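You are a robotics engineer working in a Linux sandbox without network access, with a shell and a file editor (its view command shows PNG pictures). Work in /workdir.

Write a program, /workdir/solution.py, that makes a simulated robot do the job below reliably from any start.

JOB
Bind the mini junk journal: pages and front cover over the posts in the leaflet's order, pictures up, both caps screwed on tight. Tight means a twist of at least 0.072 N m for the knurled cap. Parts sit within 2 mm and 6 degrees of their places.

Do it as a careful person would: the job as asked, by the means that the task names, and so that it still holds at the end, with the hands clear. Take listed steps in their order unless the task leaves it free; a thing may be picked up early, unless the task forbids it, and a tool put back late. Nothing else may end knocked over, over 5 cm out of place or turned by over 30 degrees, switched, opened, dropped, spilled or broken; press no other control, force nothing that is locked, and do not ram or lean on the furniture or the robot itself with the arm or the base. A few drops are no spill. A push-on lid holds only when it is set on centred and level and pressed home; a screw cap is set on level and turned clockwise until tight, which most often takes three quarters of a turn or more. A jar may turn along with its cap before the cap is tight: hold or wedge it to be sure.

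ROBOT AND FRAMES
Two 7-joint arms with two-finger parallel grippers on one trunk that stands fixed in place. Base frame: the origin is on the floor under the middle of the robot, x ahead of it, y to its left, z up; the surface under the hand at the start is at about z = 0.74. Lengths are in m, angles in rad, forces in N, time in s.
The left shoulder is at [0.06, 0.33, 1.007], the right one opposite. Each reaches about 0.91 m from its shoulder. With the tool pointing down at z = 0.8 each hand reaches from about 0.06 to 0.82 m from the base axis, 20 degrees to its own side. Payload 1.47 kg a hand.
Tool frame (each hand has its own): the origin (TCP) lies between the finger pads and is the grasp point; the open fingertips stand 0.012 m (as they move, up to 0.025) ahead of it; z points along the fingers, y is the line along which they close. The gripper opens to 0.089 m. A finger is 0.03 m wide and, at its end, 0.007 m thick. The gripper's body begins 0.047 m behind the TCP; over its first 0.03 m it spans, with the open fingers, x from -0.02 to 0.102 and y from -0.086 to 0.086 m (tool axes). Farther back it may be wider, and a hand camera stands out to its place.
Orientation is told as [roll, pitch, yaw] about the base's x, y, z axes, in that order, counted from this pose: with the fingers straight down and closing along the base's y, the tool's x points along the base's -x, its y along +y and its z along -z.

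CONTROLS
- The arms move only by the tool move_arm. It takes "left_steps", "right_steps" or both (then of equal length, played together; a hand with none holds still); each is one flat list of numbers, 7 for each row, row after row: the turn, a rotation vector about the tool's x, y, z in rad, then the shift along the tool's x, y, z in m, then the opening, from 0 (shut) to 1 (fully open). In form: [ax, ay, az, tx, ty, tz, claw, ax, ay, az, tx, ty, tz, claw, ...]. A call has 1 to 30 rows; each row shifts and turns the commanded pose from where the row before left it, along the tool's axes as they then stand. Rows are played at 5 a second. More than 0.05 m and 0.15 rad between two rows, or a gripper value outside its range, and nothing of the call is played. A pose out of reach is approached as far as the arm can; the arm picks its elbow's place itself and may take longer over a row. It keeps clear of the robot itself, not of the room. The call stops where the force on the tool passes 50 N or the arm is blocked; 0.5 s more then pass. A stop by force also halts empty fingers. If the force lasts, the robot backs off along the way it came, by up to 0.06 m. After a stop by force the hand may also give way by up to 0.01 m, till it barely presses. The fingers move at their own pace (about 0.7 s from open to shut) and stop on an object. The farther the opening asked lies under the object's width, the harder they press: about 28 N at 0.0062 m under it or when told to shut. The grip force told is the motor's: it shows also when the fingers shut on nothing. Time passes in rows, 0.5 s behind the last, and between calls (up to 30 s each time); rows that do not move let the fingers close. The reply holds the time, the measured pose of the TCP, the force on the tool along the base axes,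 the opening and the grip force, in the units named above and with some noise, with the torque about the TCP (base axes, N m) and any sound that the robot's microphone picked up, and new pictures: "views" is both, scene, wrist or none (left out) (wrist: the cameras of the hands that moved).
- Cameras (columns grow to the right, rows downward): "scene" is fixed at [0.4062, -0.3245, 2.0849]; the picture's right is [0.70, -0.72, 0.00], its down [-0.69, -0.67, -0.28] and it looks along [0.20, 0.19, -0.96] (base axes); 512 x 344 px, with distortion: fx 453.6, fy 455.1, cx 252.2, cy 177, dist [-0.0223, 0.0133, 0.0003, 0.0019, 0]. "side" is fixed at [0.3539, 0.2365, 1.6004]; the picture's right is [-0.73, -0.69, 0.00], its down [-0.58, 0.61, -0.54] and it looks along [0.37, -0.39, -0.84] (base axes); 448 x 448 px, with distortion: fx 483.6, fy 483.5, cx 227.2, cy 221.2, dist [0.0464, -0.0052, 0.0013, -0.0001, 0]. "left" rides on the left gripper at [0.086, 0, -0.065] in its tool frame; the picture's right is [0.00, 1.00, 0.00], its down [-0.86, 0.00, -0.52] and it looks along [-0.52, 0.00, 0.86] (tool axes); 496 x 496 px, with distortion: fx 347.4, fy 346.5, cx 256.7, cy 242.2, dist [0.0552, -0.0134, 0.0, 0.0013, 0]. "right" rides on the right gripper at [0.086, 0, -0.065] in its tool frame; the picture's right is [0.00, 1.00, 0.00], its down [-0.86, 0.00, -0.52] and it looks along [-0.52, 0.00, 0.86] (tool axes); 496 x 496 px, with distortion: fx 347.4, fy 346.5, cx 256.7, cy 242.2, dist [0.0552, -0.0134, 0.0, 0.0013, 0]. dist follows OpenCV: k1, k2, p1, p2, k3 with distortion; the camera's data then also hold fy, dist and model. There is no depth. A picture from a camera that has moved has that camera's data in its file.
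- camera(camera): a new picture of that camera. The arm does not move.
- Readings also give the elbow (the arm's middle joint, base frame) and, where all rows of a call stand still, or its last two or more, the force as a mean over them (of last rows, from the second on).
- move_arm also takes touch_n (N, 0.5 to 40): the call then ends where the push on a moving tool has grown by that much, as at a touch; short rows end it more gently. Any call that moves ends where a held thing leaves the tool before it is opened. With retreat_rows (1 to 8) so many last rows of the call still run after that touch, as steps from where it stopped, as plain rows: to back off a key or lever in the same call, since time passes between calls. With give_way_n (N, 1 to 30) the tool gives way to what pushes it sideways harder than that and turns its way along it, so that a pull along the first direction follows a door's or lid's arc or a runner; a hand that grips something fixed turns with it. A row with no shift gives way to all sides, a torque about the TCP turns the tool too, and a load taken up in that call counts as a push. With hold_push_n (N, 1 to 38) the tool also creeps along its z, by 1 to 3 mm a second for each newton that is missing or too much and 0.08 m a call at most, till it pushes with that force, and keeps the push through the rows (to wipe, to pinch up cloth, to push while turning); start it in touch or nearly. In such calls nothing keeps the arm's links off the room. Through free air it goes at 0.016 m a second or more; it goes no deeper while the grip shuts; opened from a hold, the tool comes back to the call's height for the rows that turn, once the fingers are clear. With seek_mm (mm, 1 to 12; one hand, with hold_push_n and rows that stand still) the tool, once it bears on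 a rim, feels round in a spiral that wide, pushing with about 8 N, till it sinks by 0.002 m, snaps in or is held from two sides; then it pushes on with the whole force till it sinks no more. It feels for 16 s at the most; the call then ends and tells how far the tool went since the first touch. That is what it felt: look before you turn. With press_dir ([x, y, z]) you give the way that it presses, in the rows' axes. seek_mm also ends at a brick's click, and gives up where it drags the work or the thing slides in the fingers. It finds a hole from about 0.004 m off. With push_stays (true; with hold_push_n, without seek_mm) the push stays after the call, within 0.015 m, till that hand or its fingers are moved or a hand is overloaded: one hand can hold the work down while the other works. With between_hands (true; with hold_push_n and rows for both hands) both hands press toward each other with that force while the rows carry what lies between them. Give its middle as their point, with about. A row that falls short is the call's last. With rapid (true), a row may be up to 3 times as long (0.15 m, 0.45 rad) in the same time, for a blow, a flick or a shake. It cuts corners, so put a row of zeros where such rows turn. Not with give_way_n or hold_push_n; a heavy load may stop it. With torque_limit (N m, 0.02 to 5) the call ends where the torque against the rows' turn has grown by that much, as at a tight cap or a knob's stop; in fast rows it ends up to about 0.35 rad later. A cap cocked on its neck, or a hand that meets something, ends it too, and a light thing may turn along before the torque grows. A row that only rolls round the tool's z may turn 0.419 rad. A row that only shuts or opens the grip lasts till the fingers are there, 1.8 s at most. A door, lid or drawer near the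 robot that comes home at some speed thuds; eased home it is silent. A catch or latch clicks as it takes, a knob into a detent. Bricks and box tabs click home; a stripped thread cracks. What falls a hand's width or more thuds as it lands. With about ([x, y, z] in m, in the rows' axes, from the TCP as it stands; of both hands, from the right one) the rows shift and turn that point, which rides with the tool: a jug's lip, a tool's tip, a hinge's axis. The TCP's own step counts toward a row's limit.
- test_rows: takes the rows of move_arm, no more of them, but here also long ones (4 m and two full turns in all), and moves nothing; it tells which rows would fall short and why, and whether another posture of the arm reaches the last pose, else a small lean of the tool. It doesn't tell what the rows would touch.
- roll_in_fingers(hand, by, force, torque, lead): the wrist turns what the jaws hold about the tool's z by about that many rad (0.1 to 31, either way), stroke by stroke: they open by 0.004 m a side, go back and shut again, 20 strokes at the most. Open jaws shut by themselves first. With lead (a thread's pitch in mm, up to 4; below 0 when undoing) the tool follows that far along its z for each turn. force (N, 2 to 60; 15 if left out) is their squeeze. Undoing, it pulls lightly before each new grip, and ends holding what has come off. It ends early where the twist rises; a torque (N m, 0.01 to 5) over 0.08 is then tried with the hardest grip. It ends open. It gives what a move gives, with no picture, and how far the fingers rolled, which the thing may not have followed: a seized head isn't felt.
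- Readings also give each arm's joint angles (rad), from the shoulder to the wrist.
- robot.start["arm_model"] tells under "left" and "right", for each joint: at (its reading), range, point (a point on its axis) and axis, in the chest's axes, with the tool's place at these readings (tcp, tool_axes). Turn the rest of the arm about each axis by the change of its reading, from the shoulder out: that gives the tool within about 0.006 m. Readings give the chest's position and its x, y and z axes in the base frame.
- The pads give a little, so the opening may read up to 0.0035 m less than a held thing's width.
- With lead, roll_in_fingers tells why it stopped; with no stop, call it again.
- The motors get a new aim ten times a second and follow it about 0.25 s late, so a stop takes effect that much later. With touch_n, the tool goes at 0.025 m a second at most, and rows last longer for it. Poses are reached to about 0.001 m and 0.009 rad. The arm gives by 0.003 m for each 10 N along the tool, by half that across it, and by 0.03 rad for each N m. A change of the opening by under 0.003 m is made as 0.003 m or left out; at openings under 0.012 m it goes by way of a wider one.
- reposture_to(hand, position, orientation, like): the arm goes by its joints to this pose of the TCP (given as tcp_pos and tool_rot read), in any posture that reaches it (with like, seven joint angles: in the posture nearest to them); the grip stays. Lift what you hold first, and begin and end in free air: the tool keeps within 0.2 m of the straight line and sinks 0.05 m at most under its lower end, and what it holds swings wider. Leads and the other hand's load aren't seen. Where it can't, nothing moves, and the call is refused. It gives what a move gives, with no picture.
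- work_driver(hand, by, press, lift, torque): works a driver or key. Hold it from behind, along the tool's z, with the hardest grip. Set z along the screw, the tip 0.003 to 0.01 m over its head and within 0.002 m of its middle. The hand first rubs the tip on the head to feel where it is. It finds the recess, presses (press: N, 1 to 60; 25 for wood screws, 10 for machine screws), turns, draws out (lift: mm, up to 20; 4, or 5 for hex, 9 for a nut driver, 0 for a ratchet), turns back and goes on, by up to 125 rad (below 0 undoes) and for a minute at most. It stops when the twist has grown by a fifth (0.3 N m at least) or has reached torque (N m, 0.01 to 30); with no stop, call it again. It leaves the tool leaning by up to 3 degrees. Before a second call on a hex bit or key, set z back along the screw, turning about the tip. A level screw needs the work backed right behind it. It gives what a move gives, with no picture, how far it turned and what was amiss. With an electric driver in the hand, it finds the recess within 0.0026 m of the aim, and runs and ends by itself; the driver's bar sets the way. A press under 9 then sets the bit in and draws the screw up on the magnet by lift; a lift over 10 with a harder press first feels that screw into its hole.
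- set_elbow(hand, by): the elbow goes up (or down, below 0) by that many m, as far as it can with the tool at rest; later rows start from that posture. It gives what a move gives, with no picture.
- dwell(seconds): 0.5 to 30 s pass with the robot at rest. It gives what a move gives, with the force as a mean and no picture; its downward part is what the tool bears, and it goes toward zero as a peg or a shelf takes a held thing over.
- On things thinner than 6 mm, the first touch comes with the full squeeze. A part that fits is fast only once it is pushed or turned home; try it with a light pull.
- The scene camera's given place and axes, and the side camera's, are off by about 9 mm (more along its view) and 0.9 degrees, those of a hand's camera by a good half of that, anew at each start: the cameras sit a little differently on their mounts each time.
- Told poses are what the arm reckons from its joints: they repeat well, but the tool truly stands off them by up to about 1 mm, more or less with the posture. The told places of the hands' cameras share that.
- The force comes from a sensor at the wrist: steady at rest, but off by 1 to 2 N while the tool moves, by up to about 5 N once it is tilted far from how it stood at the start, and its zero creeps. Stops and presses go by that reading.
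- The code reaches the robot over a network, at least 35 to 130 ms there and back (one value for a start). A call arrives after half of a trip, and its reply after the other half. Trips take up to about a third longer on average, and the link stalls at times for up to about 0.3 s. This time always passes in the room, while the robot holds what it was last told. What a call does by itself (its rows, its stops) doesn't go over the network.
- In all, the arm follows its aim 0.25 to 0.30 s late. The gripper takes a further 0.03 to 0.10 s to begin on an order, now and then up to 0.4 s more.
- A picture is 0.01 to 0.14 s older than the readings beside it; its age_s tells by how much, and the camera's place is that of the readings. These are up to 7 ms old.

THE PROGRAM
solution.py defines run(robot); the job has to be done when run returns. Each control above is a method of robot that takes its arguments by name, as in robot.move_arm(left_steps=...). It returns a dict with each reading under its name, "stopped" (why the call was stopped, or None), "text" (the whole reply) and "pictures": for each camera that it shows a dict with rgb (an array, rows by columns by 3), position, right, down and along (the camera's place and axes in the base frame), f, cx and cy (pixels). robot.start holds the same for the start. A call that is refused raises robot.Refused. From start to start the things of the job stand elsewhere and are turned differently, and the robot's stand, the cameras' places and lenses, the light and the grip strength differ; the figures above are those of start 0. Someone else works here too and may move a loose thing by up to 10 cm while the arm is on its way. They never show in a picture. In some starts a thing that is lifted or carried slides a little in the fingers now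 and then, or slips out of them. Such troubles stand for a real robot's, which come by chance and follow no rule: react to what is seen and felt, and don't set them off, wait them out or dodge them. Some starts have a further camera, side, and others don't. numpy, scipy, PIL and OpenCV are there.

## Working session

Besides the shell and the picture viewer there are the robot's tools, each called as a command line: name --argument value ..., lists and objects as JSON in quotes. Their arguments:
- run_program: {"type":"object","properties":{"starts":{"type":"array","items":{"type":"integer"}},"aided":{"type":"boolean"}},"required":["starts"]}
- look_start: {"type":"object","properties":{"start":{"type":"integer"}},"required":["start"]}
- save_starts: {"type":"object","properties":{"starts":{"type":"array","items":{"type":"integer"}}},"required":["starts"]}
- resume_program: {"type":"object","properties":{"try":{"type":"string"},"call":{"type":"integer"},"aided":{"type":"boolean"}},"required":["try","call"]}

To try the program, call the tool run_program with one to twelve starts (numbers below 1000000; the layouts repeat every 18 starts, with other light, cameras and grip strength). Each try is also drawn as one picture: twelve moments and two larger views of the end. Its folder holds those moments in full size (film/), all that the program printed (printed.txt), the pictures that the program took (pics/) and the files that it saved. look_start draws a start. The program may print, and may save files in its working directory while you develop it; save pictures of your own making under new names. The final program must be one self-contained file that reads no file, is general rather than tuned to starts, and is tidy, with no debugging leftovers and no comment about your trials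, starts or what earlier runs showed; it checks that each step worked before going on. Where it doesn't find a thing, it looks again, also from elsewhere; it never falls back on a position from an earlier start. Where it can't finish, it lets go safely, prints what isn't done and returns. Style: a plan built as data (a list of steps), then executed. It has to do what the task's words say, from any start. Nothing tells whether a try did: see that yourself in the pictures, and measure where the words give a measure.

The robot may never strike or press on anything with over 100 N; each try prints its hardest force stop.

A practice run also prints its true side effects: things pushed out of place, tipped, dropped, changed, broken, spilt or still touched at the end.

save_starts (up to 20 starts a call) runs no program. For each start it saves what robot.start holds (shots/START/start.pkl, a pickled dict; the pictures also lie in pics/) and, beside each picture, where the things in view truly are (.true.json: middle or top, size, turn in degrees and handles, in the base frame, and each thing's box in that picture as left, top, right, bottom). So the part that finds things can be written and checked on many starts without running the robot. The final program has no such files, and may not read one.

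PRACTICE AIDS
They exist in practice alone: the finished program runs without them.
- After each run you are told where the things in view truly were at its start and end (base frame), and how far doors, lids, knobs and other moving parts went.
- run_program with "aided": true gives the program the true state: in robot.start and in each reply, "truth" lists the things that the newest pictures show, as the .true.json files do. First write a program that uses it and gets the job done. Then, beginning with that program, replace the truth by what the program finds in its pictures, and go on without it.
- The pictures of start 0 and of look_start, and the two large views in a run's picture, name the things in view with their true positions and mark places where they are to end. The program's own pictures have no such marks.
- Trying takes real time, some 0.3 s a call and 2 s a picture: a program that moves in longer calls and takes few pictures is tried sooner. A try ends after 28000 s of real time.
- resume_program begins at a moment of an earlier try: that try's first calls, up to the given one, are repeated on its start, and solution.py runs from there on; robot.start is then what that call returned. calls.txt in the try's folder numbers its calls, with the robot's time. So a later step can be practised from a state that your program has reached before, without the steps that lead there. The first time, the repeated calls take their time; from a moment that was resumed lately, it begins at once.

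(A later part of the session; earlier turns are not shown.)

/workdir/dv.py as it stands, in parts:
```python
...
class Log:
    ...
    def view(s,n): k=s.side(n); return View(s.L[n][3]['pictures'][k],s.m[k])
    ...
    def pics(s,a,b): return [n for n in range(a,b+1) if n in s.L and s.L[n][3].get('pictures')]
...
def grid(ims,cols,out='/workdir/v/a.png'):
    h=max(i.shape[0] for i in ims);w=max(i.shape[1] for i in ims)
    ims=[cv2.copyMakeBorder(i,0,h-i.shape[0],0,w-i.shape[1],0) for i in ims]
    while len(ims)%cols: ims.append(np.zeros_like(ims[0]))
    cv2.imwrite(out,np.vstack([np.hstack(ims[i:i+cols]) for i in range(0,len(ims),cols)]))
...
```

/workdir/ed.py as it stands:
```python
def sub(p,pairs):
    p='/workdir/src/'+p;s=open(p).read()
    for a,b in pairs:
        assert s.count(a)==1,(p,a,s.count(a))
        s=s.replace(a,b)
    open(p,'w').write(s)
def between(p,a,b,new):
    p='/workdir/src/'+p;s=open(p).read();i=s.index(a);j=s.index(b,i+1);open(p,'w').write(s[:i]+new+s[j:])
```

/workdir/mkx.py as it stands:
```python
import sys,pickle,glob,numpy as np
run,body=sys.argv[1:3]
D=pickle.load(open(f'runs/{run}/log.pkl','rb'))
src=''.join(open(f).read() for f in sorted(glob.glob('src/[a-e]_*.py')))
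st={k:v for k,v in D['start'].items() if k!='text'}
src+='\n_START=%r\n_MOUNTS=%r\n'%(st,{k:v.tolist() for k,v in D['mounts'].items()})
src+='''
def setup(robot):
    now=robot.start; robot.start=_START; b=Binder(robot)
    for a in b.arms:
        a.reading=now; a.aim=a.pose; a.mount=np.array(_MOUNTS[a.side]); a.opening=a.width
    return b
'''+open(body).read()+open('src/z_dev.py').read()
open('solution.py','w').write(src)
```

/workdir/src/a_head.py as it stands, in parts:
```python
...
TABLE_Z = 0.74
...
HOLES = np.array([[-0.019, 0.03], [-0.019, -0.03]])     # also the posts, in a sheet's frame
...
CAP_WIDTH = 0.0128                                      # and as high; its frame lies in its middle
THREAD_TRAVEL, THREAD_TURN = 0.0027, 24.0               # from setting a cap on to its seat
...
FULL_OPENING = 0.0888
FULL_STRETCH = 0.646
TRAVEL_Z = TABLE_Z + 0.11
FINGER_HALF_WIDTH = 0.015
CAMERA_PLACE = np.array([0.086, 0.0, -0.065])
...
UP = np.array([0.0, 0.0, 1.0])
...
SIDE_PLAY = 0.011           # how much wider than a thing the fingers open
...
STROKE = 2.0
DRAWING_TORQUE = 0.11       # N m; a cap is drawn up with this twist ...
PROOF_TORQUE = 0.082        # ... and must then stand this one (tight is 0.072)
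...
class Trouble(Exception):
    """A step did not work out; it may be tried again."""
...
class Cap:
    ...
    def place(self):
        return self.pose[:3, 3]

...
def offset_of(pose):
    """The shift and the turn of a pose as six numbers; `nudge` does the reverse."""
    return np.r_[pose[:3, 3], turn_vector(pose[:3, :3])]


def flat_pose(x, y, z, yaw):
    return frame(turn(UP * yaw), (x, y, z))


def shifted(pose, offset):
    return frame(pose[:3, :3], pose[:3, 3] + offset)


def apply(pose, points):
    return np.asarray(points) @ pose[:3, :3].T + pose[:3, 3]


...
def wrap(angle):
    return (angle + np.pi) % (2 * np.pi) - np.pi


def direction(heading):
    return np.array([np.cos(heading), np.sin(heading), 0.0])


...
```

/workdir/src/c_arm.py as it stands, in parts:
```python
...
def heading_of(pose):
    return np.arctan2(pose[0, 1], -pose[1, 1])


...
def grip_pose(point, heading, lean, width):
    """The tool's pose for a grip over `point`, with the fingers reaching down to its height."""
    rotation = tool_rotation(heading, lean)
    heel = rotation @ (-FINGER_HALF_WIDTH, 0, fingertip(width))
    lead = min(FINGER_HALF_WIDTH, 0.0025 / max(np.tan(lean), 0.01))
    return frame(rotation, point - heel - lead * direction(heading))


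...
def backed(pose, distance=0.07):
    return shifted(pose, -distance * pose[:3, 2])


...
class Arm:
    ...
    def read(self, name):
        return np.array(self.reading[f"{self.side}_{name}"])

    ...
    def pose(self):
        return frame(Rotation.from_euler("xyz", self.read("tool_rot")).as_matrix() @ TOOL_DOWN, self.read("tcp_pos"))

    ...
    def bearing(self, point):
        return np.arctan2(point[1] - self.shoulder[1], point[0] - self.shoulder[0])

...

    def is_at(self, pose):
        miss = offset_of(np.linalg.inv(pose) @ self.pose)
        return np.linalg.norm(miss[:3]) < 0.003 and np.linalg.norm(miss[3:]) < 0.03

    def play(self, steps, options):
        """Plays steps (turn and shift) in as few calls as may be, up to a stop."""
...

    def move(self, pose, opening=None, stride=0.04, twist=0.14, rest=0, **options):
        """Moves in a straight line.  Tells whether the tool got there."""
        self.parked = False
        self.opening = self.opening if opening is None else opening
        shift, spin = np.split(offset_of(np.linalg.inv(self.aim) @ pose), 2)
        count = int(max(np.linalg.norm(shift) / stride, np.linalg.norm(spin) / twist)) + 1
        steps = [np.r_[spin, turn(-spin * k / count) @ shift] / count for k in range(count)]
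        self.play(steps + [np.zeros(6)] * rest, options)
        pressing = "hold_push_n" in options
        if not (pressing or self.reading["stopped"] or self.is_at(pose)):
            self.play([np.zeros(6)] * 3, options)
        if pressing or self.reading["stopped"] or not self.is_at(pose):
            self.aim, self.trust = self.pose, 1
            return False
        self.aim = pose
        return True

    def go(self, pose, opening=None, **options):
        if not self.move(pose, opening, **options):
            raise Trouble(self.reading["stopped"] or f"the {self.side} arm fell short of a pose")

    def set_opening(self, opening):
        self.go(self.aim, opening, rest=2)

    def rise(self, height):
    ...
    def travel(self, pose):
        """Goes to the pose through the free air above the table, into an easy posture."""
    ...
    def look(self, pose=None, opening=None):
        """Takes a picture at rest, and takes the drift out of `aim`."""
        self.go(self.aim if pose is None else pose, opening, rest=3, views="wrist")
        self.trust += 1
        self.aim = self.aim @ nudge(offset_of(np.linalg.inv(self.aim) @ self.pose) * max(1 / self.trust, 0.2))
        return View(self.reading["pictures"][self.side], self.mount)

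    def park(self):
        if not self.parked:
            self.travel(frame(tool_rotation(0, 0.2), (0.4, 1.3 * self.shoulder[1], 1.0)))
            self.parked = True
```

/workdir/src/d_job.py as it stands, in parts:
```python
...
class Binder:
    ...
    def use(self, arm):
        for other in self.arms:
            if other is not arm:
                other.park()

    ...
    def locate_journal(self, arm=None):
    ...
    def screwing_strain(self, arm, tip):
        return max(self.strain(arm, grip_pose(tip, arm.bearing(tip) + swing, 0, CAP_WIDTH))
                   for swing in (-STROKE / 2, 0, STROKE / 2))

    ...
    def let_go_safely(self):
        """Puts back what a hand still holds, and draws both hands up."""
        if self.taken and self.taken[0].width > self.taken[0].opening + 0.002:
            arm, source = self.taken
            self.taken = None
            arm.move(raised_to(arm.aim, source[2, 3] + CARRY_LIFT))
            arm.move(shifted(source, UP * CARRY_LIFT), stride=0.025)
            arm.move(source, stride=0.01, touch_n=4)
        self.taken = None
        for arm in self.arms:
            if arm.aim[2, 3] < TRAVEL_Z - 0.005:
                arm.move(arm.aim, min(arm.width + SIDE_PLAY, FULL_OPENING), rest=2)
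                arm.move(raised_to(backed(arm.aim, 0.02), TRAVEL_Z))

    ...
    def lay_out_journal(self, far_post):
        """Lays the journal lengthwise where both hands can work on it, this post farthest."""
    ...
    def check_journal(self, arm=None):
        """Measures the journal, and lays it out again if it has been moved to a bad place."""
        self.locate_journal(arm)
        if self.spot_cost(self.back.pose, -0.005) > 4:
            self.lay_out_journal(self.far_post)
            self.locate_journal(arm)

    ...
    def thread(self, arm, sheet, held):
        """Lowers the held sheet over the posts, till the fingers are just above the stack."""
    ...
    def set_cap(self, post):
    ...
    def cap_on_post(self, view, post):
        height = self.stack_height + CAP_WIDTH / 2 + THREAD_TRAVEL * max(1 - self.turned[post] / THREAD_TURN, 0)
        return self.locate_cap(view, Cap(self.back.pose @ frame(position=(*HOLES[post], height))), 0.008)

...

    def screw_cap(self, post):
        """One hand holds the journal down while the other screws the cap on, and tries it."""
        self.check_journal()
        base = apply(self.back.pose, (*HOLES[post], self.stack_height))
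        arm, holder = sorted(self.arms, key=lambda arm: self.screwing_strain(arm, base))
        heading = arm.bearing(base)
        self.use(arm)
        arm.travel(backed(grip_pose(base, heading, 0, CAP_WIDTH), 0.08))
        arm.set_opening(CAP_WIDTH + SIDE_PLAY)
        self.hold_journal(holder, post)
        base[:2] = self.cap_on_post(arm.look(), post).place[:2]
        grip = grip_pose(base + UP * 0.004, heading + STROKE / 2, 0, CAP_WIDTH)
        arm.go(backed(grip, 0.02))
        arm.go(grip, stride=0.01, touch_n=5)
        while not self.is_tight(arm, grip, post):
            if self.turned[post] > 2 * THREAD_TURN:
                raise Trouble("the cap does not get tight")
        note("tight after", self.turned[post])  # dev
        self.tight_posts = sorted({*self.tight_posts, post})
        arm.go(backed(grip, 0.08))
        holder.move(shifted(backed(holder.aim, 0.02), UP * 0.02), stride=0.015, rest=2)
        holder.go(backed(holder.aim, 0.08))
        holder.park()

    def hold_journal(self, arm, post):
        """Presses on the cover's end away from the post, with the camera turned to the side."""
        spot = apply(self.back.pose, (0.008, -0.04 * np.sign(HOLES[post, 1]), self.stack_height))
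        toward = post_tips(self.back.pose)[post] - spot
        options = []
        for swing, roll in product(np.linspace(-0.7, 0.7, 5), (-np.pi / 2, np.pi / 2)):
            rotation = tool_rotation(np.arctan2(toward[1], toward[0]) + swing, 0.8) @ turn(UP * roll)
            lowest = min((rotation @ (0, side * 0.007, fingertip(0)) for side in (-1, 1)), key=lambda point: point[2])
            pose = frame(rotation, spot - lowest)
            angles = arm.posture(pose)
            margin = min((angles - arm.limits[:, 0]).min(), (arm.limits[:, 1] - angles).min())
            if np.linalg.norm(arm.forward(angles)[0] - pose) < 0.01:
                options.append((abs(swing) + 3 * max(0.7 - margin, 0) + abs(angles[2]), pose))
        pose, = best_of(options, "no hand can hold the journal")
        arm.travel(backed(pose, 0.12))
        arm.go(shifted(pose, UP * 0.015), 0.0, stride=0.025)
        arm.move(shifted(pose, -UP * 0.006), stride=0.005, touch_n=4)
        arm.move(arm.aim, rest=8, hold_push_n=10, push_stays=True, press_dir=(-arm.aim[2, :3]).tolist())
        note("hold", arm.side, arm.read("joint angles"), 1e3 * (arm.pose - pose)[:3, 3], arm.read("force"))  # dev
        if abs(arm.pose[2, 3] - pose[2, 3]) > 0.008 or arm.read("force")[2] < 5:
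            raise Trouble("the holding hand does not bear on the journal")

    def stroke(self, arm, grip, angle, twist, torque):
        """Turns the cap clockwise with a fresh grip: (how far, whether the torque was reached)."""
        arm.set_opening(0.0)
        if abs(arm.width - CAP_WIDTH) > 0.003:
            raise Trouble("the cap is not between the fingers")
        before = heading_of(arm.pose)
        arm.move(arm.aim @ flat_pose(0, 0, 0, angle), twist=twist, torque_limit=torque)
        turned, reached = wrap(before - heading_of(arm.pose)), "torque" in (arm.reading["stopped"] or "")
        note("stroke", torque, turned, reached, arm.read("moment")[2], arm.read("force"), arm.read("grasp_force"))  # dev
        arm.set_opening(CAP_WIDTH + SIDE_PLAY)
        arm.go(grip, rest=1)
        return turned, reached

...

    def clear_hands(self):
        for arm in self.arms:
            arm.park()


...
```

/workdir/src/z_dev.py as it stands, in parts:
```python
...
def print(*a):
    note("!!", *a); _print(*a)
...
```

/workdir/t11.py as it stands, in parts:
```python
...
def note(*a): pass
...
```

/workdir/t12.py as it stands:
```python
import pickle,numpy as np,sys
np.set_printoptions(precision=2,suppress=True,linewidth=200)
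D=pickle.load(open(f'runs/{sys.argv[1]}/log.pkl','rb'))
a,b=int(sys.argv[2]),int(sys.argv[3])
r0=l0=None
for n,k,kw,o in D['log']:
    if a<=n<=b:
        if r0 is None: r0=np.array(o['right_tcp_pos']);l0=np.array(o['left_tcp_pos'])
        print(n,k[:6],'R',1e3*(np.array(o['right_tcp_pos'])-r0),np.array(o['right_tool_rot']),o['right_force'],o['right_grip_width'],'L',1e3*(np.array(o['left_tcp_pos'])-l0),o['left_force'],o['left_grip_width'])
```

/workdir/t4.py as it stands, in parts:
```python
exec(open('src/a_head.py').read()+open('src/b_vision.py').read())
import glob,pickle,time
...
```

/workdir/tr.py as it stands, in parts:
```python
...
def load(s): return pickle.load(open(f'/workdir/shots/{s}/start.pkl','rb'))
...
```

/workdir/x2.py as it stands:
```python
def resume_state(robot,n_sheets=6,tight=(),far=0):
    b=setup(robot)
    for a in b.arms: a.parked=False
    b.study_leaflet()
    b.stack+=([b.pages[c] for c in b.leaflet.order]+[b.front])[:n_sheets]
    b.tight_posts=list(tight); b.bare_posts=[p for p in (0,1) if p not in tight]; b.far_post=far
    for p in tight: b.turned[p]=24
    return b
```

```bash
cd /workdir; python3 t12.py 022_start9 81 87 | sed 's/R .* L/L/';  python3 t12.py 022_start9 124 131 | sed 's/R .* L/L/'; python3 t12.py 019_start10 388 394 | sed 's/R .* L/L/'; python3 t12.py 019_start16 351 357 | sed 's/R .* L/L/'; python3 - <<'E'
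from dv import *
L=Log('022_start9')
print([ (n,list(L.L[n][3]['pictures'])) for n in L.pics(76,200)])
ims=[]
for n in (79,87,122,130):
    v=L.view(n); ims.append(v.rgb.astype(np.uint8)[...,::-1])
grid(ims,2)
E
```

```text
81 repost L [0. 0. 0.] [-1.2, 0.5, -0.3] 0.0889
82 move_a L [-0.1  0.   0. ] [-1.1, 0.5, -0.3] 0.0889
83 repost L [ 125.9 -485.5 -139. ] [-1.0, 0.9, -0.3] 0.0889
84 move_a L [ 207.2 -517.2 -206.6] [-1.0, 0.5, 0.1] 0.0
85 move_a L [ 207.1 -516.7 -223.8] [-1.0, 0.5, 0.3] 0.0
86 move_a L [ 207.2 -517.3 -224.3] [-2.6, 3.2, 9.8] 0.0
87 move_a L [ 207.2 -517.3 -224.3] [-2.8, 3.3, 9.7] 0.0
124 repost L [0. 0. 0.] [-1.2, 0.4, 0.0] 0.0108
125 move_a L [0. 0. 0.] [-1.2, 0.5, 0.0] 0.0108
126 repost L [ 127.8 -485.  -139.2] [-1.4, 1.3, -0.6] 0.0108
127 move_a L [ 207.5 -518.1 -207.6] [-1.3, 0.8, -0.3] 0.0
128 move_a L [ 208.4 -517.5 -224.3] [-1.0, 1.3, 0.5] 0.0
129 move_a L [ 208.4 -517.7 -224.7] [-4.2, 3.9, 10.3] 0.0
130 move_a L [ 208.4 -517.7 -224.7] [-4.4, 4.1, 10.4] 0.0
131 move_a L [ 208.4 -517.8 -224.7] [-3.9, 3.8, 9.8] 0.0
388 repost L [0. 0. 0.] [-0.3, -0.2, -0.1] 0.0889
389 move_a L [ 0.  -0.1 -0.1] [-0.3, 0.0, -0.2] 0.0889
390 repost L [ 129.9 -539.7 -138.5] [0.2, 0.3, -1.5] 0.0889
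391 move_a L [ 216.2 -542.4 -206.8] [-0.3, -0.4, -1.0] 0.0
392 move_a L [ 216.1 -541.8 -224.8] [0.5, 0.0, -1.1] 0.0
393 move_a L [ 217.  -542.3 -226. ] [-3.3, 3.2, 10.2] 0.0
394 move_a L [ 217.  -542.3 -226. ] [-3.2, 3.1, 10.2] 0.0
351 repost L [0. 0. 0.] [0.2, 0.0, 0.1] 0.074
352 move_a L [0.  0.1 0. ] [0.5, 0.1, 0.1] 0.074
353 repost L [ 137.4 -473.  -138.7] [0.5, -0.1, 0.3] 0.074
354 move_a L [ 217.3 -504.6 -207.2] [0.2, -0.2, 0.2] 0.0
355 move_a L [ 217.6 -504.5 -223.4] [0.2, -0.1, 0.7] 0.0
356 move_a L [ 218.  -504.7 -223.7] [-3.1, 1.7, 10.0] 0.0
357 move_a L [ 218.1 -504.7 -223.7] [-3.0, 1.4, 10.1] 0.0
[(76, ['right']), (79, ['right']), (87, ['right']), (122, ['right']), (130, ['right']), (157, ['right']), (165, ['right']), (192, ['right']), (200, ['right'])]
```

View /workdir/v/a.png

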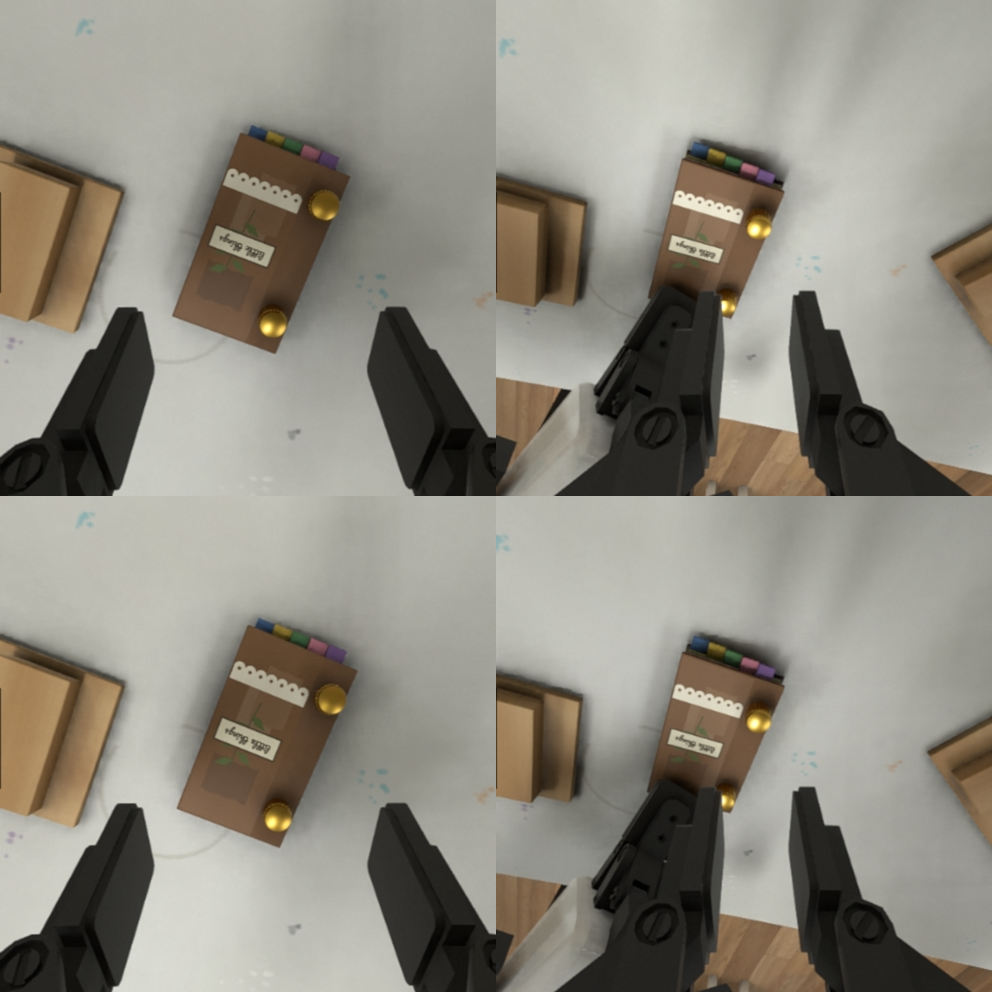

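```bash
cd /workdir; python3 -c "
import json,glob
f=sorted(glob.glob('shots/0/pics/*.true.json'))[0];d=json.load(open(f));print(str(d)[:900])"; grep -n -E "^(34[0-9]|35[0-9]) " runs/019_start16/calls.txt | cut -c1-120
cat > body.py <<'E'
def truth(robot,tag):
    r=robot.camera(camera="scene")
    out=[]
    for t in r["truth"]:
        if any(k in t["name"] for k in ("cap","cover")): out.append(str({k:v for k,v in t.items() if k not in ("size","box")}))
    note(tag,*out)
def run(robot):
    b=resume_state(robot,6,(0,),1)
    b.bare_posts=[]
    b.locate_journal()
    truth(robot,"before")
    post=1
    base = apply(b.back.pose, (*HOLES[post], b.stack_height))
    arm, holder = sorted(b.arms, key=lambda arm: b.screwing_strain(arm, base))
    heading = arm.bearing(base)
    b.use(arm)
    arm.travel(backed(grip_pose(base, heading, 0, CAP_WIDTH), 0.08))
    arm.set_opening(CAP_WIDTH + SIDE_PLAY)
    v=arm.look(); note("truth",[t for t in arm.reading["truth"] if "cap" in t["name"] or "cover" in t["name"]]); b.cap_on_post(v,post)
    b.hold_journal(holder, post)
    for k in range(3):
        v=arm.look(); note("truth",[t for t in arm.reading["truth"] if "cap" in t["name"] or "cover" in t["name"]],holder.read("force")); b.cap_on_post(v,post)
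        robot.dwell(seconds=20)
E
cat x2.py body.py > body2.py; python3 mkx.py 019_start16 body2.py
```

```text
{'time_s': 0.0, 'things': [{'name': 'back cover', 'centre': [0.683, -0.174, 0.752], 'size': [0.056, 0.096, 0.024], 'yaw': -20.0, 'tilt': 0, 'foot_top_z': [0.74, 0.764], 'box': [0, 288, 63, 333]}, {'name': 'blue journal page', 'centre': [0.733, -0.403, 0.759], 'size': [0.054, 0.101, 0.002], 'yaw': -97.0, 'tilt': 0, 'foot_top_z': [0.758, 0.76]}, {'name': 'yellow journal page', 'centre': [0.747, -0.015, 0.759], 'size': [0.054, 0.101, 0.002], 'yaw': -62.0, 'tilt': 0, 'foot_top_z': [0.758, 0.76], 'box': [126, 324, 180, 378]}, {'name': 'green journal page', 'centre': [0.722, -0.498, 0.759], 'size': [0.054, 0.101, 0.002], 'yaw': -97.0, 'tilt': 0, 'foot_top_z': [0.758, 0.76]}, {'name': 'pink journal page', 'centre': [0.658, 0.152, 0.759], 'size': [0.054, 0.101, 0.002], 'yaw': -62.0, 'tilt': 0, 'foot_top_z': [0.758, 0.76], 'box': [226, 272, 295, 335]}, {'name': 'purple journal page', 'centre': [0
340:340 657.5 s move_arm
341:341 658.7 s move_arm
342:342 660.5 s move_arm
343:343 662.0 s move_arm
344:344 663.2 s move_arm
345:345 664.8 s move_arm
346:346 667.2 s reposture_to
347:347 669.2 s reposture_to
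348:348 670.2 s move_arm
349:349 671.9 s move_arm
350:350 673.4 s move_arm
351:351 676.0 s reposture_to
352:352 678.5 s move_arm
353:353 681.2 s reposture_to
354:354 682.9 s move_arm
355:355 684.9 s move_arm
356:356 687.3 s move_arm
357:357 688.8 s move_arm
358:358 691.1 s move_arm
359:359 692.6 s move_arm
```

```bash
cd /workdir; python3 - <<'E'
s=open('body.py').read()
a=s.index('def truth');b=s.index('def run')
s='''def tr(r):
    T=r["truth"]; T=T["things"] if isinstance(T,dict) else T
    return " | ".join("%s %s y%s t%s %s"%(t["name"][:7],t["centre"],t["yaw"],t["tilt"],t["foot_top_z"]) for t in T if "cap" in t["name"] or "cover" in t["name"])
'''+s[b:]
s=s.replace('    truth(robot,"before")\n','').replace('[t for t in arm.reading["truth"] if "cap" in t["name"] or "cover" in t["name"]]','tr(arm.reading)')
s+='''    base[:2] = b.cap_on_post(arm.look(), post).place[:2]
    grip = grip_pose(base + UP * 0.004, heading + STROKE / 2, 0, CAP_WIDTH)
    arm.go(backed(grip, 0.02))
    arm.go(grip, stride=0.01, touch_n=5)
    for k in range(4):
        arm.move(grip,0.0,rest=2); arm.aim=grip
        note("closed",1e3*(arm.pose-grip)[:3,3],arm.read("force"),tr(robot.camera(camera=arm.side)))
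        end=grip@flat_pose(0,0,0,2)
        arm.move(end,torque_limit=0.05); arm.aim=end
        note("turned",1e3*(arm.pose-grip)[:3,3],arm.read("force"),tr(robot.camera(camera=arm.side)))
        arm.move(end,CAP_WIDTH+SIDE_PLAY,rest=2); arm.aim=end
        arm.move(grip,rest=1); arm.aim=grip
        note("back",1e3*(arm.pose-grip)[:3,3],arm.read("force"),holder.read("force"),tr(robot.camera(camera=arm.side)))
'''
open('body.py','w').write(s)
E
cat x2.py body.py > body2.py; python3 mkx.py 019_start16 body2.py
```

```text
(no output)
```

resume_program --try "019_start16" --call 345 --aided true

```text
start 16: the program ran to its end; ended at 830 s after 59 calls; force stops 0; side effects: journal front is still touched; picture: runs/023_start16/film.png
truly, at the start (base frame, m): back cover middle [0.697, -0.096, 0.752], turned -88.0 degrees; blue journal page middle [0.717, -0.304, 0.759], turned -91.0 degrees; yellow journal page middle [0.658, 0.058, 0.759], turned -76.0 degrees; green journal page middle [0.715, -0.399, 0.759], turned -91.0 degrees; pink journal page middle [0.613, 0.242, 0.759], turned -76.0 degrees; purple journal page middle [0.719, -0.209, 0.759], turned -91.0 degrees; front cover middle [0.639, 0.151, 0.759], turned -76.0 degrees; knurled cap middle [0.819, 0.052, 0.747], turned -157.0 degrees; knurled cap middle [0.806, -0.168, 0.747], turned -102.0 degrees; drying board middle [0.639, 0.151, 0.749], turned -76.0 degrees; drying board middle [0.721, -0.304, 0.749], turned -91.0 degrees
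truly, at the end (base frame, m): back cover middle [0.671, -0.09, 0.752], turned 88.0 degrees; blue journal page middle [0.675, -0.09, 0.744], turned 89.0 degrees; yellow journal page middle [0.675, -0.09, 0.746], turned 89.0 degrees; green journal page middle [0.675, -0.09, 0.748], turned 89.0 degrees; pink journal page middle [0.675, -0.09, 0.75], turned 89.0 degrees; purple journal page middle [0.675, -0.09, 0.752], turned 89.0 degrees; front cover middle [0.671, -0.09, 0.754], turned 89.0 degrees; knurled cap middle [0.7, -0.11, 0.764], turned 89.0 degrees; knurled cap middle [0.64, -0.109, 0.762], turned 100.0 degrees; drying board middle [0.721, -0.304, 0.749], turned -91.0 degrees; drying board middle [0.639, 0.151, 0.749], turned -76.0 degrees; leaflet middle [0.999, -0.064, 0.873], turned -101.0 degrees
```

```bash
cd /workdir; cut -c1-330 runs/023_start16/notes.txt | sed 's/knurled //g; s/\[0.74, 0.764\]//'
```

```text
5 676s leaflet 2 Leaflet(order=['blue', 'yellow', 'green', 'pink', 'purple'], middle=array([ 0.99094646, -0.05987433,  0.89811814]), normal=array([-0.84822991,  0.16394433,  0.50361521]))
10 687s survey front cover 0.879 <0.6672 -0.0877 0.7560 89.9>
10 687s caps
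14 698s locate front cover 0.905 0.759 <0.6689 -0.0878 0.7560 89.7>
18 704s truth back co [0.668, -0.088, 0.752] y89.0 t0 [0.74, 0.763] | front c [0.668, -0.088, 0.754] y90.0 t0 [0.753, 0.756] | [0.698, -0.108, 0.765] y-172.0 t0 [0.759, 0.772] | [0.638, -0.107, 0.762] y101.0 t0 [0.756, 0.769]
18 704s cap 0.681 <0.6983 -0.1080 0.7651 90.4>
22 713s hold left [0.932 0.859 -0.159 1.8 0.780 -0.339 1.2] [1.1 -0.546 -1.6] [-2.5 1.6 9.9]
23 715s truth back co [0.67, -0.089, 0.752] y89.0 t0  | front c [0.669, -0.089, 0.754] y90.0 t0 [0.753, 0.756] | [0.7, -0.108, 0.765] y-171.0 t0 [0.759, 0.772] | [0.64, -0.108, 0.762] y101.0 t0 [0.756, 0.769] [-2.5 1.6 9.9]
23 715s cap 0.681 <0.7000 -0.1088 0.7651 62.7>
25 737s truth back co [0.67, -0.089, 0.752] y89.0 t0  | front c [0.67, -0.089, 0.754] y90.0 t0 [0.753, 0.756] | [0.7, -0.109, 0.765] y-171.0 t0 [0.759, 0.772] | [0.64, -0.108, 0.762] y101.0 t0 [0.756, 0.769] [-2.5 1.6 9.9]
25 737s cap 0.681 <0.7000 -0.1090 0.7651 91.0>
27 759s truth back co [0.67, -0.089, 0.752] y89.0 t0  | front c [0.67, -0.089, 0.754] y90.0 t0 [0.753, 0.756] | [0.7, -0.109, 0.765] y-171.0 t0 [0.759, 0.772] | [0.64, -0.108, 0.762] y101.0 t0 [0.756, 0.769] [-2.5 1.6 9.9]
27 759s cap 0.681 <0.7001 -0.1090 0.7651 94.5>
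29 781s cap 0.653 <0.7002 -0.1090 0.7651 92.8>
33 0s closed [-0.204 -0.560 -0.0094] [-0.500 0.800 0.900] back co [0.67, -0.089, 0.752] y89.0 t0  | front c [0.67, -0.089, 0.754] y90.0 t0 [0.753, 0.756] | [0.7, -0.109, 0.765] y-171.0 t0 [0.759, 0.772] | [0.64, -0.108, 0.762] y101.0 t0 [0.756, 0.769]
35 0s turned [-0.304 0.140 0.0906] [0.500 0.700 0.800] back co [0.671, -0.09, 0.752] y89.0 t0  | front c [0.671, -0.09, 0.754] y89.0 t0 [0.753, 0.756] | [0.7, -0.11, 0.765] y74.0 t0 [0.759, 0.772] | [0.641, -0.108, 0.762] y100.0 t0 [0.756, 0.769]
38 0s back [-0.304 0.640 0.291] [-0.200 0.300 0.500] [-2.5 1.6 9.9] back co [0.671, -0.09, 0.752] y89.0 t0  | front c [0.671, -0.09, 0.754] y89.0 t0 [0.753, 0.756] | [0.701, -0.11, 0.765] y74.0 t0 [0.759, 0.772] | [0.641, -0.108, 0.762] y100.0 t0 [0.756, 0.769]
40 0s closed [0.396 -0.760 0.591] [2.2 0.100 0.500] back co [0.671, -0.09, 0.752] y89.0 t0  | front c [0.671, -0.09, 0.754] y89.0 t0 [0.753, 0.756] | [0.7, -0.11, 0.765] y74.0 t0 [0.759, 0.772] | [0.64, -0.108, 0.762] y100.0 t0 [0.756, 0.769]
42 0s turned [0.396 -0.460 0.191] [3.2 -0.300 0.300] back co [0.671, -0.09, 0.752] y89.0 t0  | front c [0.671, -0.09, 0.754] y89.0 t0 [0.753, 0.756] | [0.7, -0.11, 0.765] y-41.0 t0 [0.758, 0.772] | [0.64, -0.108, 0.762] y100.0 t0 [0.756, 0.769]
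45 0s back [-0.0043 -0.760 0.491] [-0.300 0.700 0.400] [-2.5 1.6 9.9] back co [0.671, -0.09, 0.752] y89.0 t0  | front c [0.671, -0.09, 0.754] y89.0 t0 [0.753, 0.756] | [0.7, -0.11, 0.765] y-41.0 t0 [0.758, 0.771] | [0.64, -0.108, 0.762] y100.0 t0 [0.756, 0.769]
47 0s closed [0.796 -0.360 0.391] [0.0000 0.100 0.800] back co [0.671, -0.09, 0.752] y89.0 t0  | front c [0.671, -0.09, 0.754] y89.0 t0 [0.753, 0.756] | [0.7, -0.11, 0.765] y-41.0 t0 [0.758, 0.771] | [0.64, -0.108, 0.762] y100.0 t0 [0.756, 0.769]
49 0s turned [0.896 -1.4 0.291] [2.9 -2.6 0.500] back co [0.671, -0.09, 0.752] y89.0 t0  | front c [0.671, -0.09, 0.754] y89.0 t0 [0.753, 0.756] | [0.7, -0.11, 0.765] y-155.0 t0 [0.758, 0.771] | [0.64, -0.108, 0.762] y100.0 t0 [0.756, 0.769]
52 0s back [-0.404 0.440 0.291] [-0.700 0.700 0.200] [-2.5 1.6 9.9] back co [0.671, -0.09, 0.752] y89.0 t0  | front c [0.671, -0.09, 0.754] y89.0 t0 [0.753, 0.756] | [0.7, -0.11, 0.765] y-155.0 t0 [0.758, 0.771] | [0.64, -0.108, 0.762] y100.0 t0 [0.756, 0.769]
54 0s closed [0.696 -0.360 0.591] [1.7 1.1 0.700] back co [0.671, -0.09, 0.752] y88.0 t0  | front c [0.671, -0.09, 0.754] y89.0 t0 [0.753, 0.756] | [0.701, -0.11, 0.765] y-155.0 t0 [0.758, 0.771] | [0.641, -0.109, 0.762] y100.0 t0 [0.756, 0.769]
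56 0s turned [1.1 -1.4 0.491] [3.7 -0.700 1.4] back co [0.671, -0.09, 0.752] y88.0 t0  | front c [0.671, -0.09, 0.754] y89.0 t0 [0.753, 0.756] | [0.7, -0.11, 0.764] y89.0 t0 [0.758, 0.771] | [0.64, -0.109, 0.762] y100.0 t0 [0.756, 0.769]
59 0s back [-0.0043 0.340 0.591] [-0.400 0.700 0.600] [-2.5 1.6 9.9] back co [0.671, -0.09, 0.752] y88.0 t0  | front c [0.671, -0.09, 0.754] y89.0 t0 [0.753, 0.756] | [0.7, -0.11, 0.764] y89.0 t0 [0.758, 0.771] | [0.64, -0.109, 0.762] y100.0 t0 [0.756, 0.769]
```

```bash
cd /workdir; cat > p.py <<'E'
from ed import *
sub('c_arm.py',[
('''    def is_at(self, pose):
        miss = offset_of(np.linalg.inv(pose) @ self.pose)
        return np.linalg.norm(miss[:3]) < 0.003 and np.linalg.norm(miss[3:]) < 0.03
''','''    def is_at(self, pose, within):
        miss = offset_of(np.linalg.inv(pose) @ self.pose)
        return np.linalg.norm(miss[:3]) < within and np.linalg.norm(miss[3:]) < 10 * within
'''),
('''twist=0.14, rest=0, **options):
        """Moves in a straight line.  Tells whether the tool got there."""''','''twist=0.14, rest=0, within=0.003, **options):
        """Moves in a straight line.  Tells whether the tool got there."""'''),
('''        if not (pressing or self.reading["stopped"] or self.is_at(pose)):
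            self.play([np.zeros(6)] * 3, options)
        if pressing or self.reading["stopped"] or not self.is_at(pose):''','''        if not (pressing or self.reading["stopped"] or self.is_at(pose, within)):
            self.play([np.zeros(6)] * 3, options)
        if pressing or self.reading["stopped"] or not self.is_at(pose, within):'''),
('''        self.go(self.aim, opening, rest=2)
''','''        self.go(self.aim, opening, rest=2, within=DEFLECTION)
'''),
])
sub('a_head.py',[('''TRAVEL_Z = TABLE_Z + 0.11
''','''DEFLECTION = 0.008          # how far a gripped thing may pull the tool off its aim
TRAVEL_Z = TABLE_Z + 0.11
''')])
sub('d_job.py',[('''                arm.move(arm.aim, min(arm.width + SIDE_PLAY, FULL_OPENING), rest=2)
''','''                if arm.width > 0.002:
                    arm.move(arm.aim, min(arm.width + SIDE_PLAY, FULL_OPENING), rest=2, within=DEFLECTION)
''')])
between('d_job.py','    def screw_cap(self, post):','    def hold_journal(','''    def screw_cap(self, post):
        """One hand holds the journal down while the other screws the cap on, and tries it."""
        if post in self.bare_posts:
            self.set_cap(post)
        self.check_journal()
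        base = apply(self.back.pose, (*HOLES[post], self.stack_height))
        arm, holder = sorted(self.arms, key=lambda arm: self.screwing_strain(arm, base))
        heading = arm.bearing(base)
        self.use(arm)
        arm.travel(backed(grip_pose(base, heading, 0, CAP_WIDTH), 0.08))
        arm.set_opening(CAP_WIDTH + SIDE_PLAY)
        self.hold_journal(holder, post)
        self.bare_posts.append(post)
        base[:2] = self.cap_on_post(arm.look(), post).place[:2]
        self.bare_posts.remove(post)
        grip = grip_pose(base + UP * 0.004, heading + STROKE / 2, 0, CAP_WIDTH)
        arm.go(backed(grip, 0.02))
        arm.go(grip, stride=0.01, touch_n=5)
        self.tighten(arm, post)
        if self.turned[post] < THREAD_TURN / 2:
            self.ease_cocked_cap(arm, post)
            self.tighten(arm, post)
        note("tight after", self.turned[post])  # dev
        self.tight_posts = sorted({*self.tight_posts, post})
        arm.go(backed(arm.aim, 0.08))
        holder.move(shifted(backed(holder.aim, 0.02), UP * 0.02), stride=0.015, rest=2)
        holder.go(backed(holder.aim, 0.08))
        holder.park()

''')
between('d_job.py','    def stroke(self','    def clear_hands(','''    def stroke(self, arm, post, angle, twist, torque):
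        """Turns the cap clockwise with a fresh grip, and goes back open, centred on where the
        cap drew the fingers.  Returns how far it turned, and whether the torque was reached."""
        start = arm.aim
        arm.set_opening(0.0)
        if abs(arm.width - CAP_WIDTH) > 0.003:
            raise Trouble("the cap is not between the fingers")
        gripped = arm.pose
        arm.move(start @ flat_pose(0, 0, 0, angle), twist=twist, within=DEFLECTION, torque_limit=torque)
        turned, reached = wrap(heading_of(gripped) - heading_of(arm.pose)), "torque" in (arm.reading["stopped"] or "")
        drawn = (gripped + arm.pose - 2 * start)[:3, 3] * (0.25, 0.25, 0)
        note("stroke", torque, turned, reached, arm.read("moment")[2], arm.read("force"), arm.read("grasp_force"), 1e3 * drawn)  # dev
        self.turned[post] += turned
        arm.set_opening(CAP_WIDTH + SIDE_PLAY)
        arm.go(shifted(start, drawn), rest=1)
        return turned, reached

    def tighten(self, arm, post):
        """Screws the cap down till it resists, draws it up, and tries it with a slow twist."""
        for _ in range(int(2 * THREAD_TURN / STROKE)):
            if self.stroke(arm, post, STROKE, 0.14, 0.05)[1]:
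                for _ in range(2):
                    self.stroke(arm, post, 0.8, 0.03, DRAWING_TORQUE)
                turned, resists = self.stroke(arm, post, 0.3, 0.03, PROOF_TORQUE)
                if resists and turned < 0.15:
                    return
        raise Trouble("the cap does not get tight")

    def ease_cocked_cap(self, arm, post):
        """Screws a cap that has jammed early back out of its thread."""
        arm.go(arm.aim @ flat_pose(0, 0, 0, STROKE))
        for _ in range(int(self.turned[post] / STROKE) + 2):
            self.stroke(arm, post, -STROKE, 0.14, 2 * DRAWING_TORQUE)
        arm.go(arm.aim @ flat_pose(0, 0, 0, -STROKE))
        self.turned[post] = 0.0

''')
sub('d_job.py',[('''        arm.move(arm.aim, rest=8, hold_push_n=10, push_stays=True, press_dir=(-arm.aim[2, :3]).tolist())
''','''        downward = -UP - BACK * direction(np.arctan2(pose[1, 2], pose[0, 2]))
        arm.move(arm.aim, rest=8, hold_push_n=10, push_stays=True, press_dir=(downward @ arm.aim[:3, :3]).tolist())
''')])
E
python3 p.py
cat > body.py <<'E'
BACK=0.0
def run(robot):
    global BACK
    b=resume_state(robot,6,(0,),1)
    b.bare_posts=[]
    for BACK in (0.0,0.3,0.6):
        b.locate_journal()
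        b.hold_journal(b.arms[1],1)
        h=b.arms[1]
        h.move(shifted(backed(h.aim, 0.02), UP * 0.02), stride=0.015, rest=2); h.go(backed(h.aim, 0.08)); h.park()
        b.arms[0].park()
    BACK=0.3
    b.screw_cap(1)
    b.lay_out_journal(0)
    b.screw_cap(0)
    b.clear_hands()
E
sed -i 's/        b.hold_journal(b.arms\[1\],1)/        b.arms[0].park(); b.hold_journal(b.arms[1],1)/' body.py
cat x2.py body.py > body2.py; python3 mkx.py 019_start16 body2.py
```

```text
(no output)
```

resume_program --try "019_start16" --call 345

```text
start 16: the program ran to its end; ended at 1074 s after 188 calls; force stops 0; side effects: none; picture: runs/024_start16/film.png
truly, at the start (base frame, m): back cover middle [0.697, -0.096, 0.752], turned -88.0 degrees; blue journal page middle [0.717, -0.304, 0.759], turned -91.0 degrees; yellow journal page middle [0.658, 0.058, 0.759], turned -76.0 degrees; green journal page middle [0.715, -0.399, 0.759], turned -91.0 degrees; pink journal page middle [0.613, 0.242, 0.759], turned -76.0 degrees; purple journal page middle [0.719, -0.209, 0.759], turned -91.0 degrees; front cover middle [0.639, 0.151, 0.759], turned -76.0 degrees; knurled cap middle [0.819, 0.052, 0.747], turned -157.0 degrees; knurled cap middle [0.806, -0.168, 0.747], turned -102.0 degrees; drying board middle [0.639, 0.151, 0.749], turned -76.0 degrees; drying board middle [0.721, -0.304, 0.749], turned -91.0 degrees
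truly, at the end (base frame, m): back cover middle [0.656, -0.089, 0.752], turned -90.0 degrees; blue journal page middle [0.652, -0.089, 0.744], turned -90.0 degrees; yellow journal page middle [0.652, -0.089, 0.746], turned -90.0 degrees; green journal page middle [0.652, -0.089, 0.748], turned -89.0 degrees; pink journal page middle [0.653, -0.089, 0.75], turned -89.0 degrees; purple journal page middle [0.652, -0.089, 0.752], turned -89.0 degrees; front cover middle [0.656, -0.089, 0.754], turned -89.0 degrees; knurled cap middle [0.626, -0.07, 0.762], turned 25.0 degrees; knurled cap middle [0.686, -0.07, 0.762], turned -88.0 degrees; drying board middle [0.721, -0.304, 0.749], turned -91.0 degrees; drying board middle [0.639, 0.151, 0.749], turned -76.0 degrees
```

```bash
cd /workdir; grep -v STOP runs/024_start16/notes.txt | cut -c1-170 | tail -n +2
```

```text
10 687s survey front cover 0.880 <0.6672 -0.0881 0.7560 89.7>
10 687s caps
14 698s locate front cover 0.904 0.723 <0.6691 -0.0877 0.7560 89.7>
20 710s hold left [0.916 0.857 -0.133 1.8 0.822 -0.347 1.2] [0.811 -0.224 -1.3] [-1.7 2.3 10.3]
27 721s locate front cover 0.900 0.741 <0.6671 -0.0883 0.7560 89.6>
33 733s hold left [0.916 0.852 -0.133 1.8 0.789 -0.360 1.2] [0.239 0.522 -1.6] [0.300 1.9 10.7]
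40 744s locate front cover 0.893 0.714 <0.6647 -0.0883 0.7560 89.7>
46 757s hold left [0.904 0.850 -0.108 1.8 0.789 -0.387 1.2] [-1.6 0.168 -2.4] [3.5 -0.700 9.1]
53 770s locate front cover 0.876 0.759 <0.6575 -0.0861 0.7560 89.7>
60 785s hold left [0.892 0.834 -0.0820 1.8 0.829 -0.393 1.2] [0.202 0.0409 -1.4] [1.3 -0.400 10.2]
61 786s cap 0.681 <0.6872 -0.1061 0.7651 95.1>
65 796s stroke 0.0500 2.0 False -0.0100 [0.500 -1.5 0.700] 28.4 [0.0501 0.372 0.0000]
69 806s stroke 0.0500 2.0 False -0.0100 [-2.6 2.1 0.700] 27.7 [-0.225 0.161 -0.0000]
73 817s stroke 0.0500 2.0 False 0.0000 [0.0000 0.800 0.500] 28.1 [0.0375 0.130 -0.0000]
77 827s stroke 0.0500 2.0 False -0.0100 [0.100 0.500 0.100] 28.0 [0.0938 0.0652 -0.0000]
81 838s stroke 0.0500 2.0 False -0.0200 [-2.0 2.0 0.400] 27.6 [0.0219 -0.0174 -0.0000]
85 848s stroke 0.0500 2.0 False -0.0300 [0.600 0.900 0.400] 27.6 [0.0109 -0.0087 0.0000]
89 859s stroke 0.0500 2.0 False -0.0200 [-2.4 1.8 0.100] 27.8 [-0.0945 -0.0543 -0.0000]
93 870s stroke 0.0500 2.0 False -0.0200 [0.100 0.800 0.200] 27.5 [0.0527 0.0228 -0.0000]
97 882s stroke 0.0500 2.0 False -0.0200 [0.400 0.600 0.600] 28.4 [-0.0236 -0.0136 0.0000]
101 892s stroke 0.0500 2.0 False -0.0200 [0.0000 0.300 0.400] 27.6 [-0.0118 -0.0068 -0.0000]
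105 903s stroke 0.0500 2.0 False 0.0000 [-2.5 2.5 0.500] 28.0 [-0.106 -0.0534 -0.0000]
109 914s stroke 0.0500 2.0 False 0.0000 [-2.7 2.5 0.0000] 27.9 [-0.0030 -0.277 -0.0000]
113 922s stroke 0.0500 0.394 True -0.0400 [0.900 0.900 0.500] 27.8 [0.0985 -0.363 0.0000]
117 934s stroke 0.110 0.650 True -0.0400 [0.300 0.800 0.400] 28.2 [0.0743 0.0183 0.0000]
121 949s stroke 0.110 0.730 True -0.0400 [1.3 -0.200 0.500] 27.5 [0.0871 -0.191 0.0000]
125 955s stroke 0.0820 0.0040 True -0.0100 [0.600 0.900 0.300] 28.3 [-0.206 0.0796 0.0000]
127 957s tight after 25.8
135 970s locate front cover 0.894 0.732 <0.6546 -0.0842 0.7560 88.3>
135 970s spot 0.528 <0.6560 -0.0880 0.7430 -90.0> inf
135 970s shift right -1.2 2.0 0.0000
140 980s take journal 0.0127 15.5 [0.621 -0.371 0.188] [-0.600 0.600 0.700]
152 1003s locate front cover 0.900 0.732 <0.6569 -0.0877 0.7560 -89.6>
152 1003s spot 0.528 <0.6560 -0.0880 0.7430 -90.0> 0.529
156 1009s locate front cover 0.906 0.732 <0.6570 -0.0878 0.7560 -89.6>
163 1024s hold left [0.890 0.906 -0.0650 1.4 -1.1 0.829 0.422] [0.355 -0.539 -1.4] [-1.2 3.0 10.1]
164 1026s cap 0.639 <0.6868 -0.0697 0.7624 -89.9>
168 1032s stroke 0.0500 0.0070 True -0.0400 [-0.400 0.700 0.900] 27.6 [-0.151 0.0023 0.0000]
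172 1045s stroke 0.110 0.797 False 0.0300 [0.200 0.100 0.400] 28.2 [0.0747 -0.199 0.0000]
176 1056s stroke 0.110 0.412 True -0.0400 [0.600 0.600 0.800] 27.9 [-0.0626 -0.0744 0.0000]
180 1061s stroke 0.0820 0.0310 True -0.0500 [0.400 0.500 0.600] 27.6 [0.0437 0.288 0.0000]
182 1064s tight after 25.2
```

```bash
cd /workdir; cat > p.py <<'E'
from ed import *
sub('d_job.py',[('''        downward = -UP - BACK * direction(np.arctan2(pose[1, 2], pose[0, 2]))
''','''        downward = -UP - 0.3 * pose[:3, 2] * (1, 1, 0)       # so that the leaning finger does not shove
'''),
('''        holder.move(shifted(backed(holder.aim, 0.02), UP * 0.02), stride=0.015, rest=2)
        holder.go(backed(holder.aim, 0.08))
''','''        holder.move(shifted(holder.aim, UP * 0.015), stride=0.008, rest=2)
        holder.go(backed(holder.aim, 0.1))
''')])
E
python3 p.py
cat > body.py <<'E'
def tr(r):
    T=r["truth"]; T=T["things"] if isinstance(T,dict) else T
    return " | ".join("%s %s y%s t%s"%(t["name"][:4],t["centre"],t["yaw"],t["tilt"]) for t in T if "cap" in t["name"] or "back" in t["name"])
def run(robot):
    b=resume_state(robot,6,(0,),1)
    b.bare_posts=[]
    old=b.stroke
    def stroke(arm,post,angle,twist,torque):
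        out=old(arm,post,angle,twist,torque)
        if out[1] or twist<0.1: note(tr(robot.camera(camera=arm.side)))
        return out
    b.stroke=stroke
    b.screw_cap(1)
    b.lay_out_journal(0)
    def tighten(arm,post):
        note(tr(robot.camera(camera=arm.side)))
        for t in (0.06,0.072,0.072,0.082,0.082,0.09,0.1): b.stroke(arm,post,0.5,0.02,t)
    b.tighten=tighten
    b.screw_cap(0)
    b.clear_hands()
E
cat x2.py body.py > body2.py; python3 mkx.py 019_start16 body2.py
```

```text
(no output)
```

resume_program --try "019_start16" --call 345 --aided true

```text
start 16: the program ran to its end; ended at 1009 s after 173 calls; force stops 0; side effects: none; picture: runs/025_start16/film.png
truly, at the start (base frame, m): back cover middle [0.697, -0.096, 0.752], turned -88.0 degrees; blue journal page middle [0.717, -0.304, 0.759], turned -91.0 degrees; yellow journal page middle [0.658, 0.058, 0.759], turned -76.0 degrees; green journal page middle [0.715, -0.399, 0.759], turned -91.0 degrees; pink journal page middle [0.613, 0.242, 0.759], turned -76.0 degrees; purple journal page middle [0.719, -0.209, 0.759], turned -91.0 degrees; front cover middle [0.639, 0.151, 0.759], turned -76.0 degrees; knurled cap middle [0.819, 0.052, 0.747], turned -157.0 degrees; knurled cap middle [0.806, -0.168, 0.747], turned -102.0 degrees; drying board middle [0.639, 0.151, 0.749], turned -76.0 degrees; drying board middle [0.721, -0.304, 0.749], turned -91.0 degrees
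truly, at the end (base frame, m): back cover middle [0.656, -0.089, 0.752], turned -90.0 degrees; blue journal page middle [0.653, -0.089, 0.744], turned -90.0 degrees; yellow journal page middle [0.652, -0.089, 0.746], turned -90.0 degrees; green journal page middle [0.652, -0.089, 0.748], turned -90.0 degrees; pink journal page middle [0.653, -0.089, 0.75], turned -89.0 degrees; purple journal page middle [0.653, -0.089, 0.752], turned -89.0 degrees; front cover middle [0.657, -0.089, 0.754], turned -89.0 degrees; knurled cap middle [0.626, -0.07, 0.762], turned 25.0 degrees; knurled cap middle [0.686, -0.07, 0.762], turned -81.0 degrees; drying board middle [0.721, -0.304, 0.749], turned -91.0 degrees; drying board middle [0.639, 0.151, 0.749], turned -76.0 degrees
```

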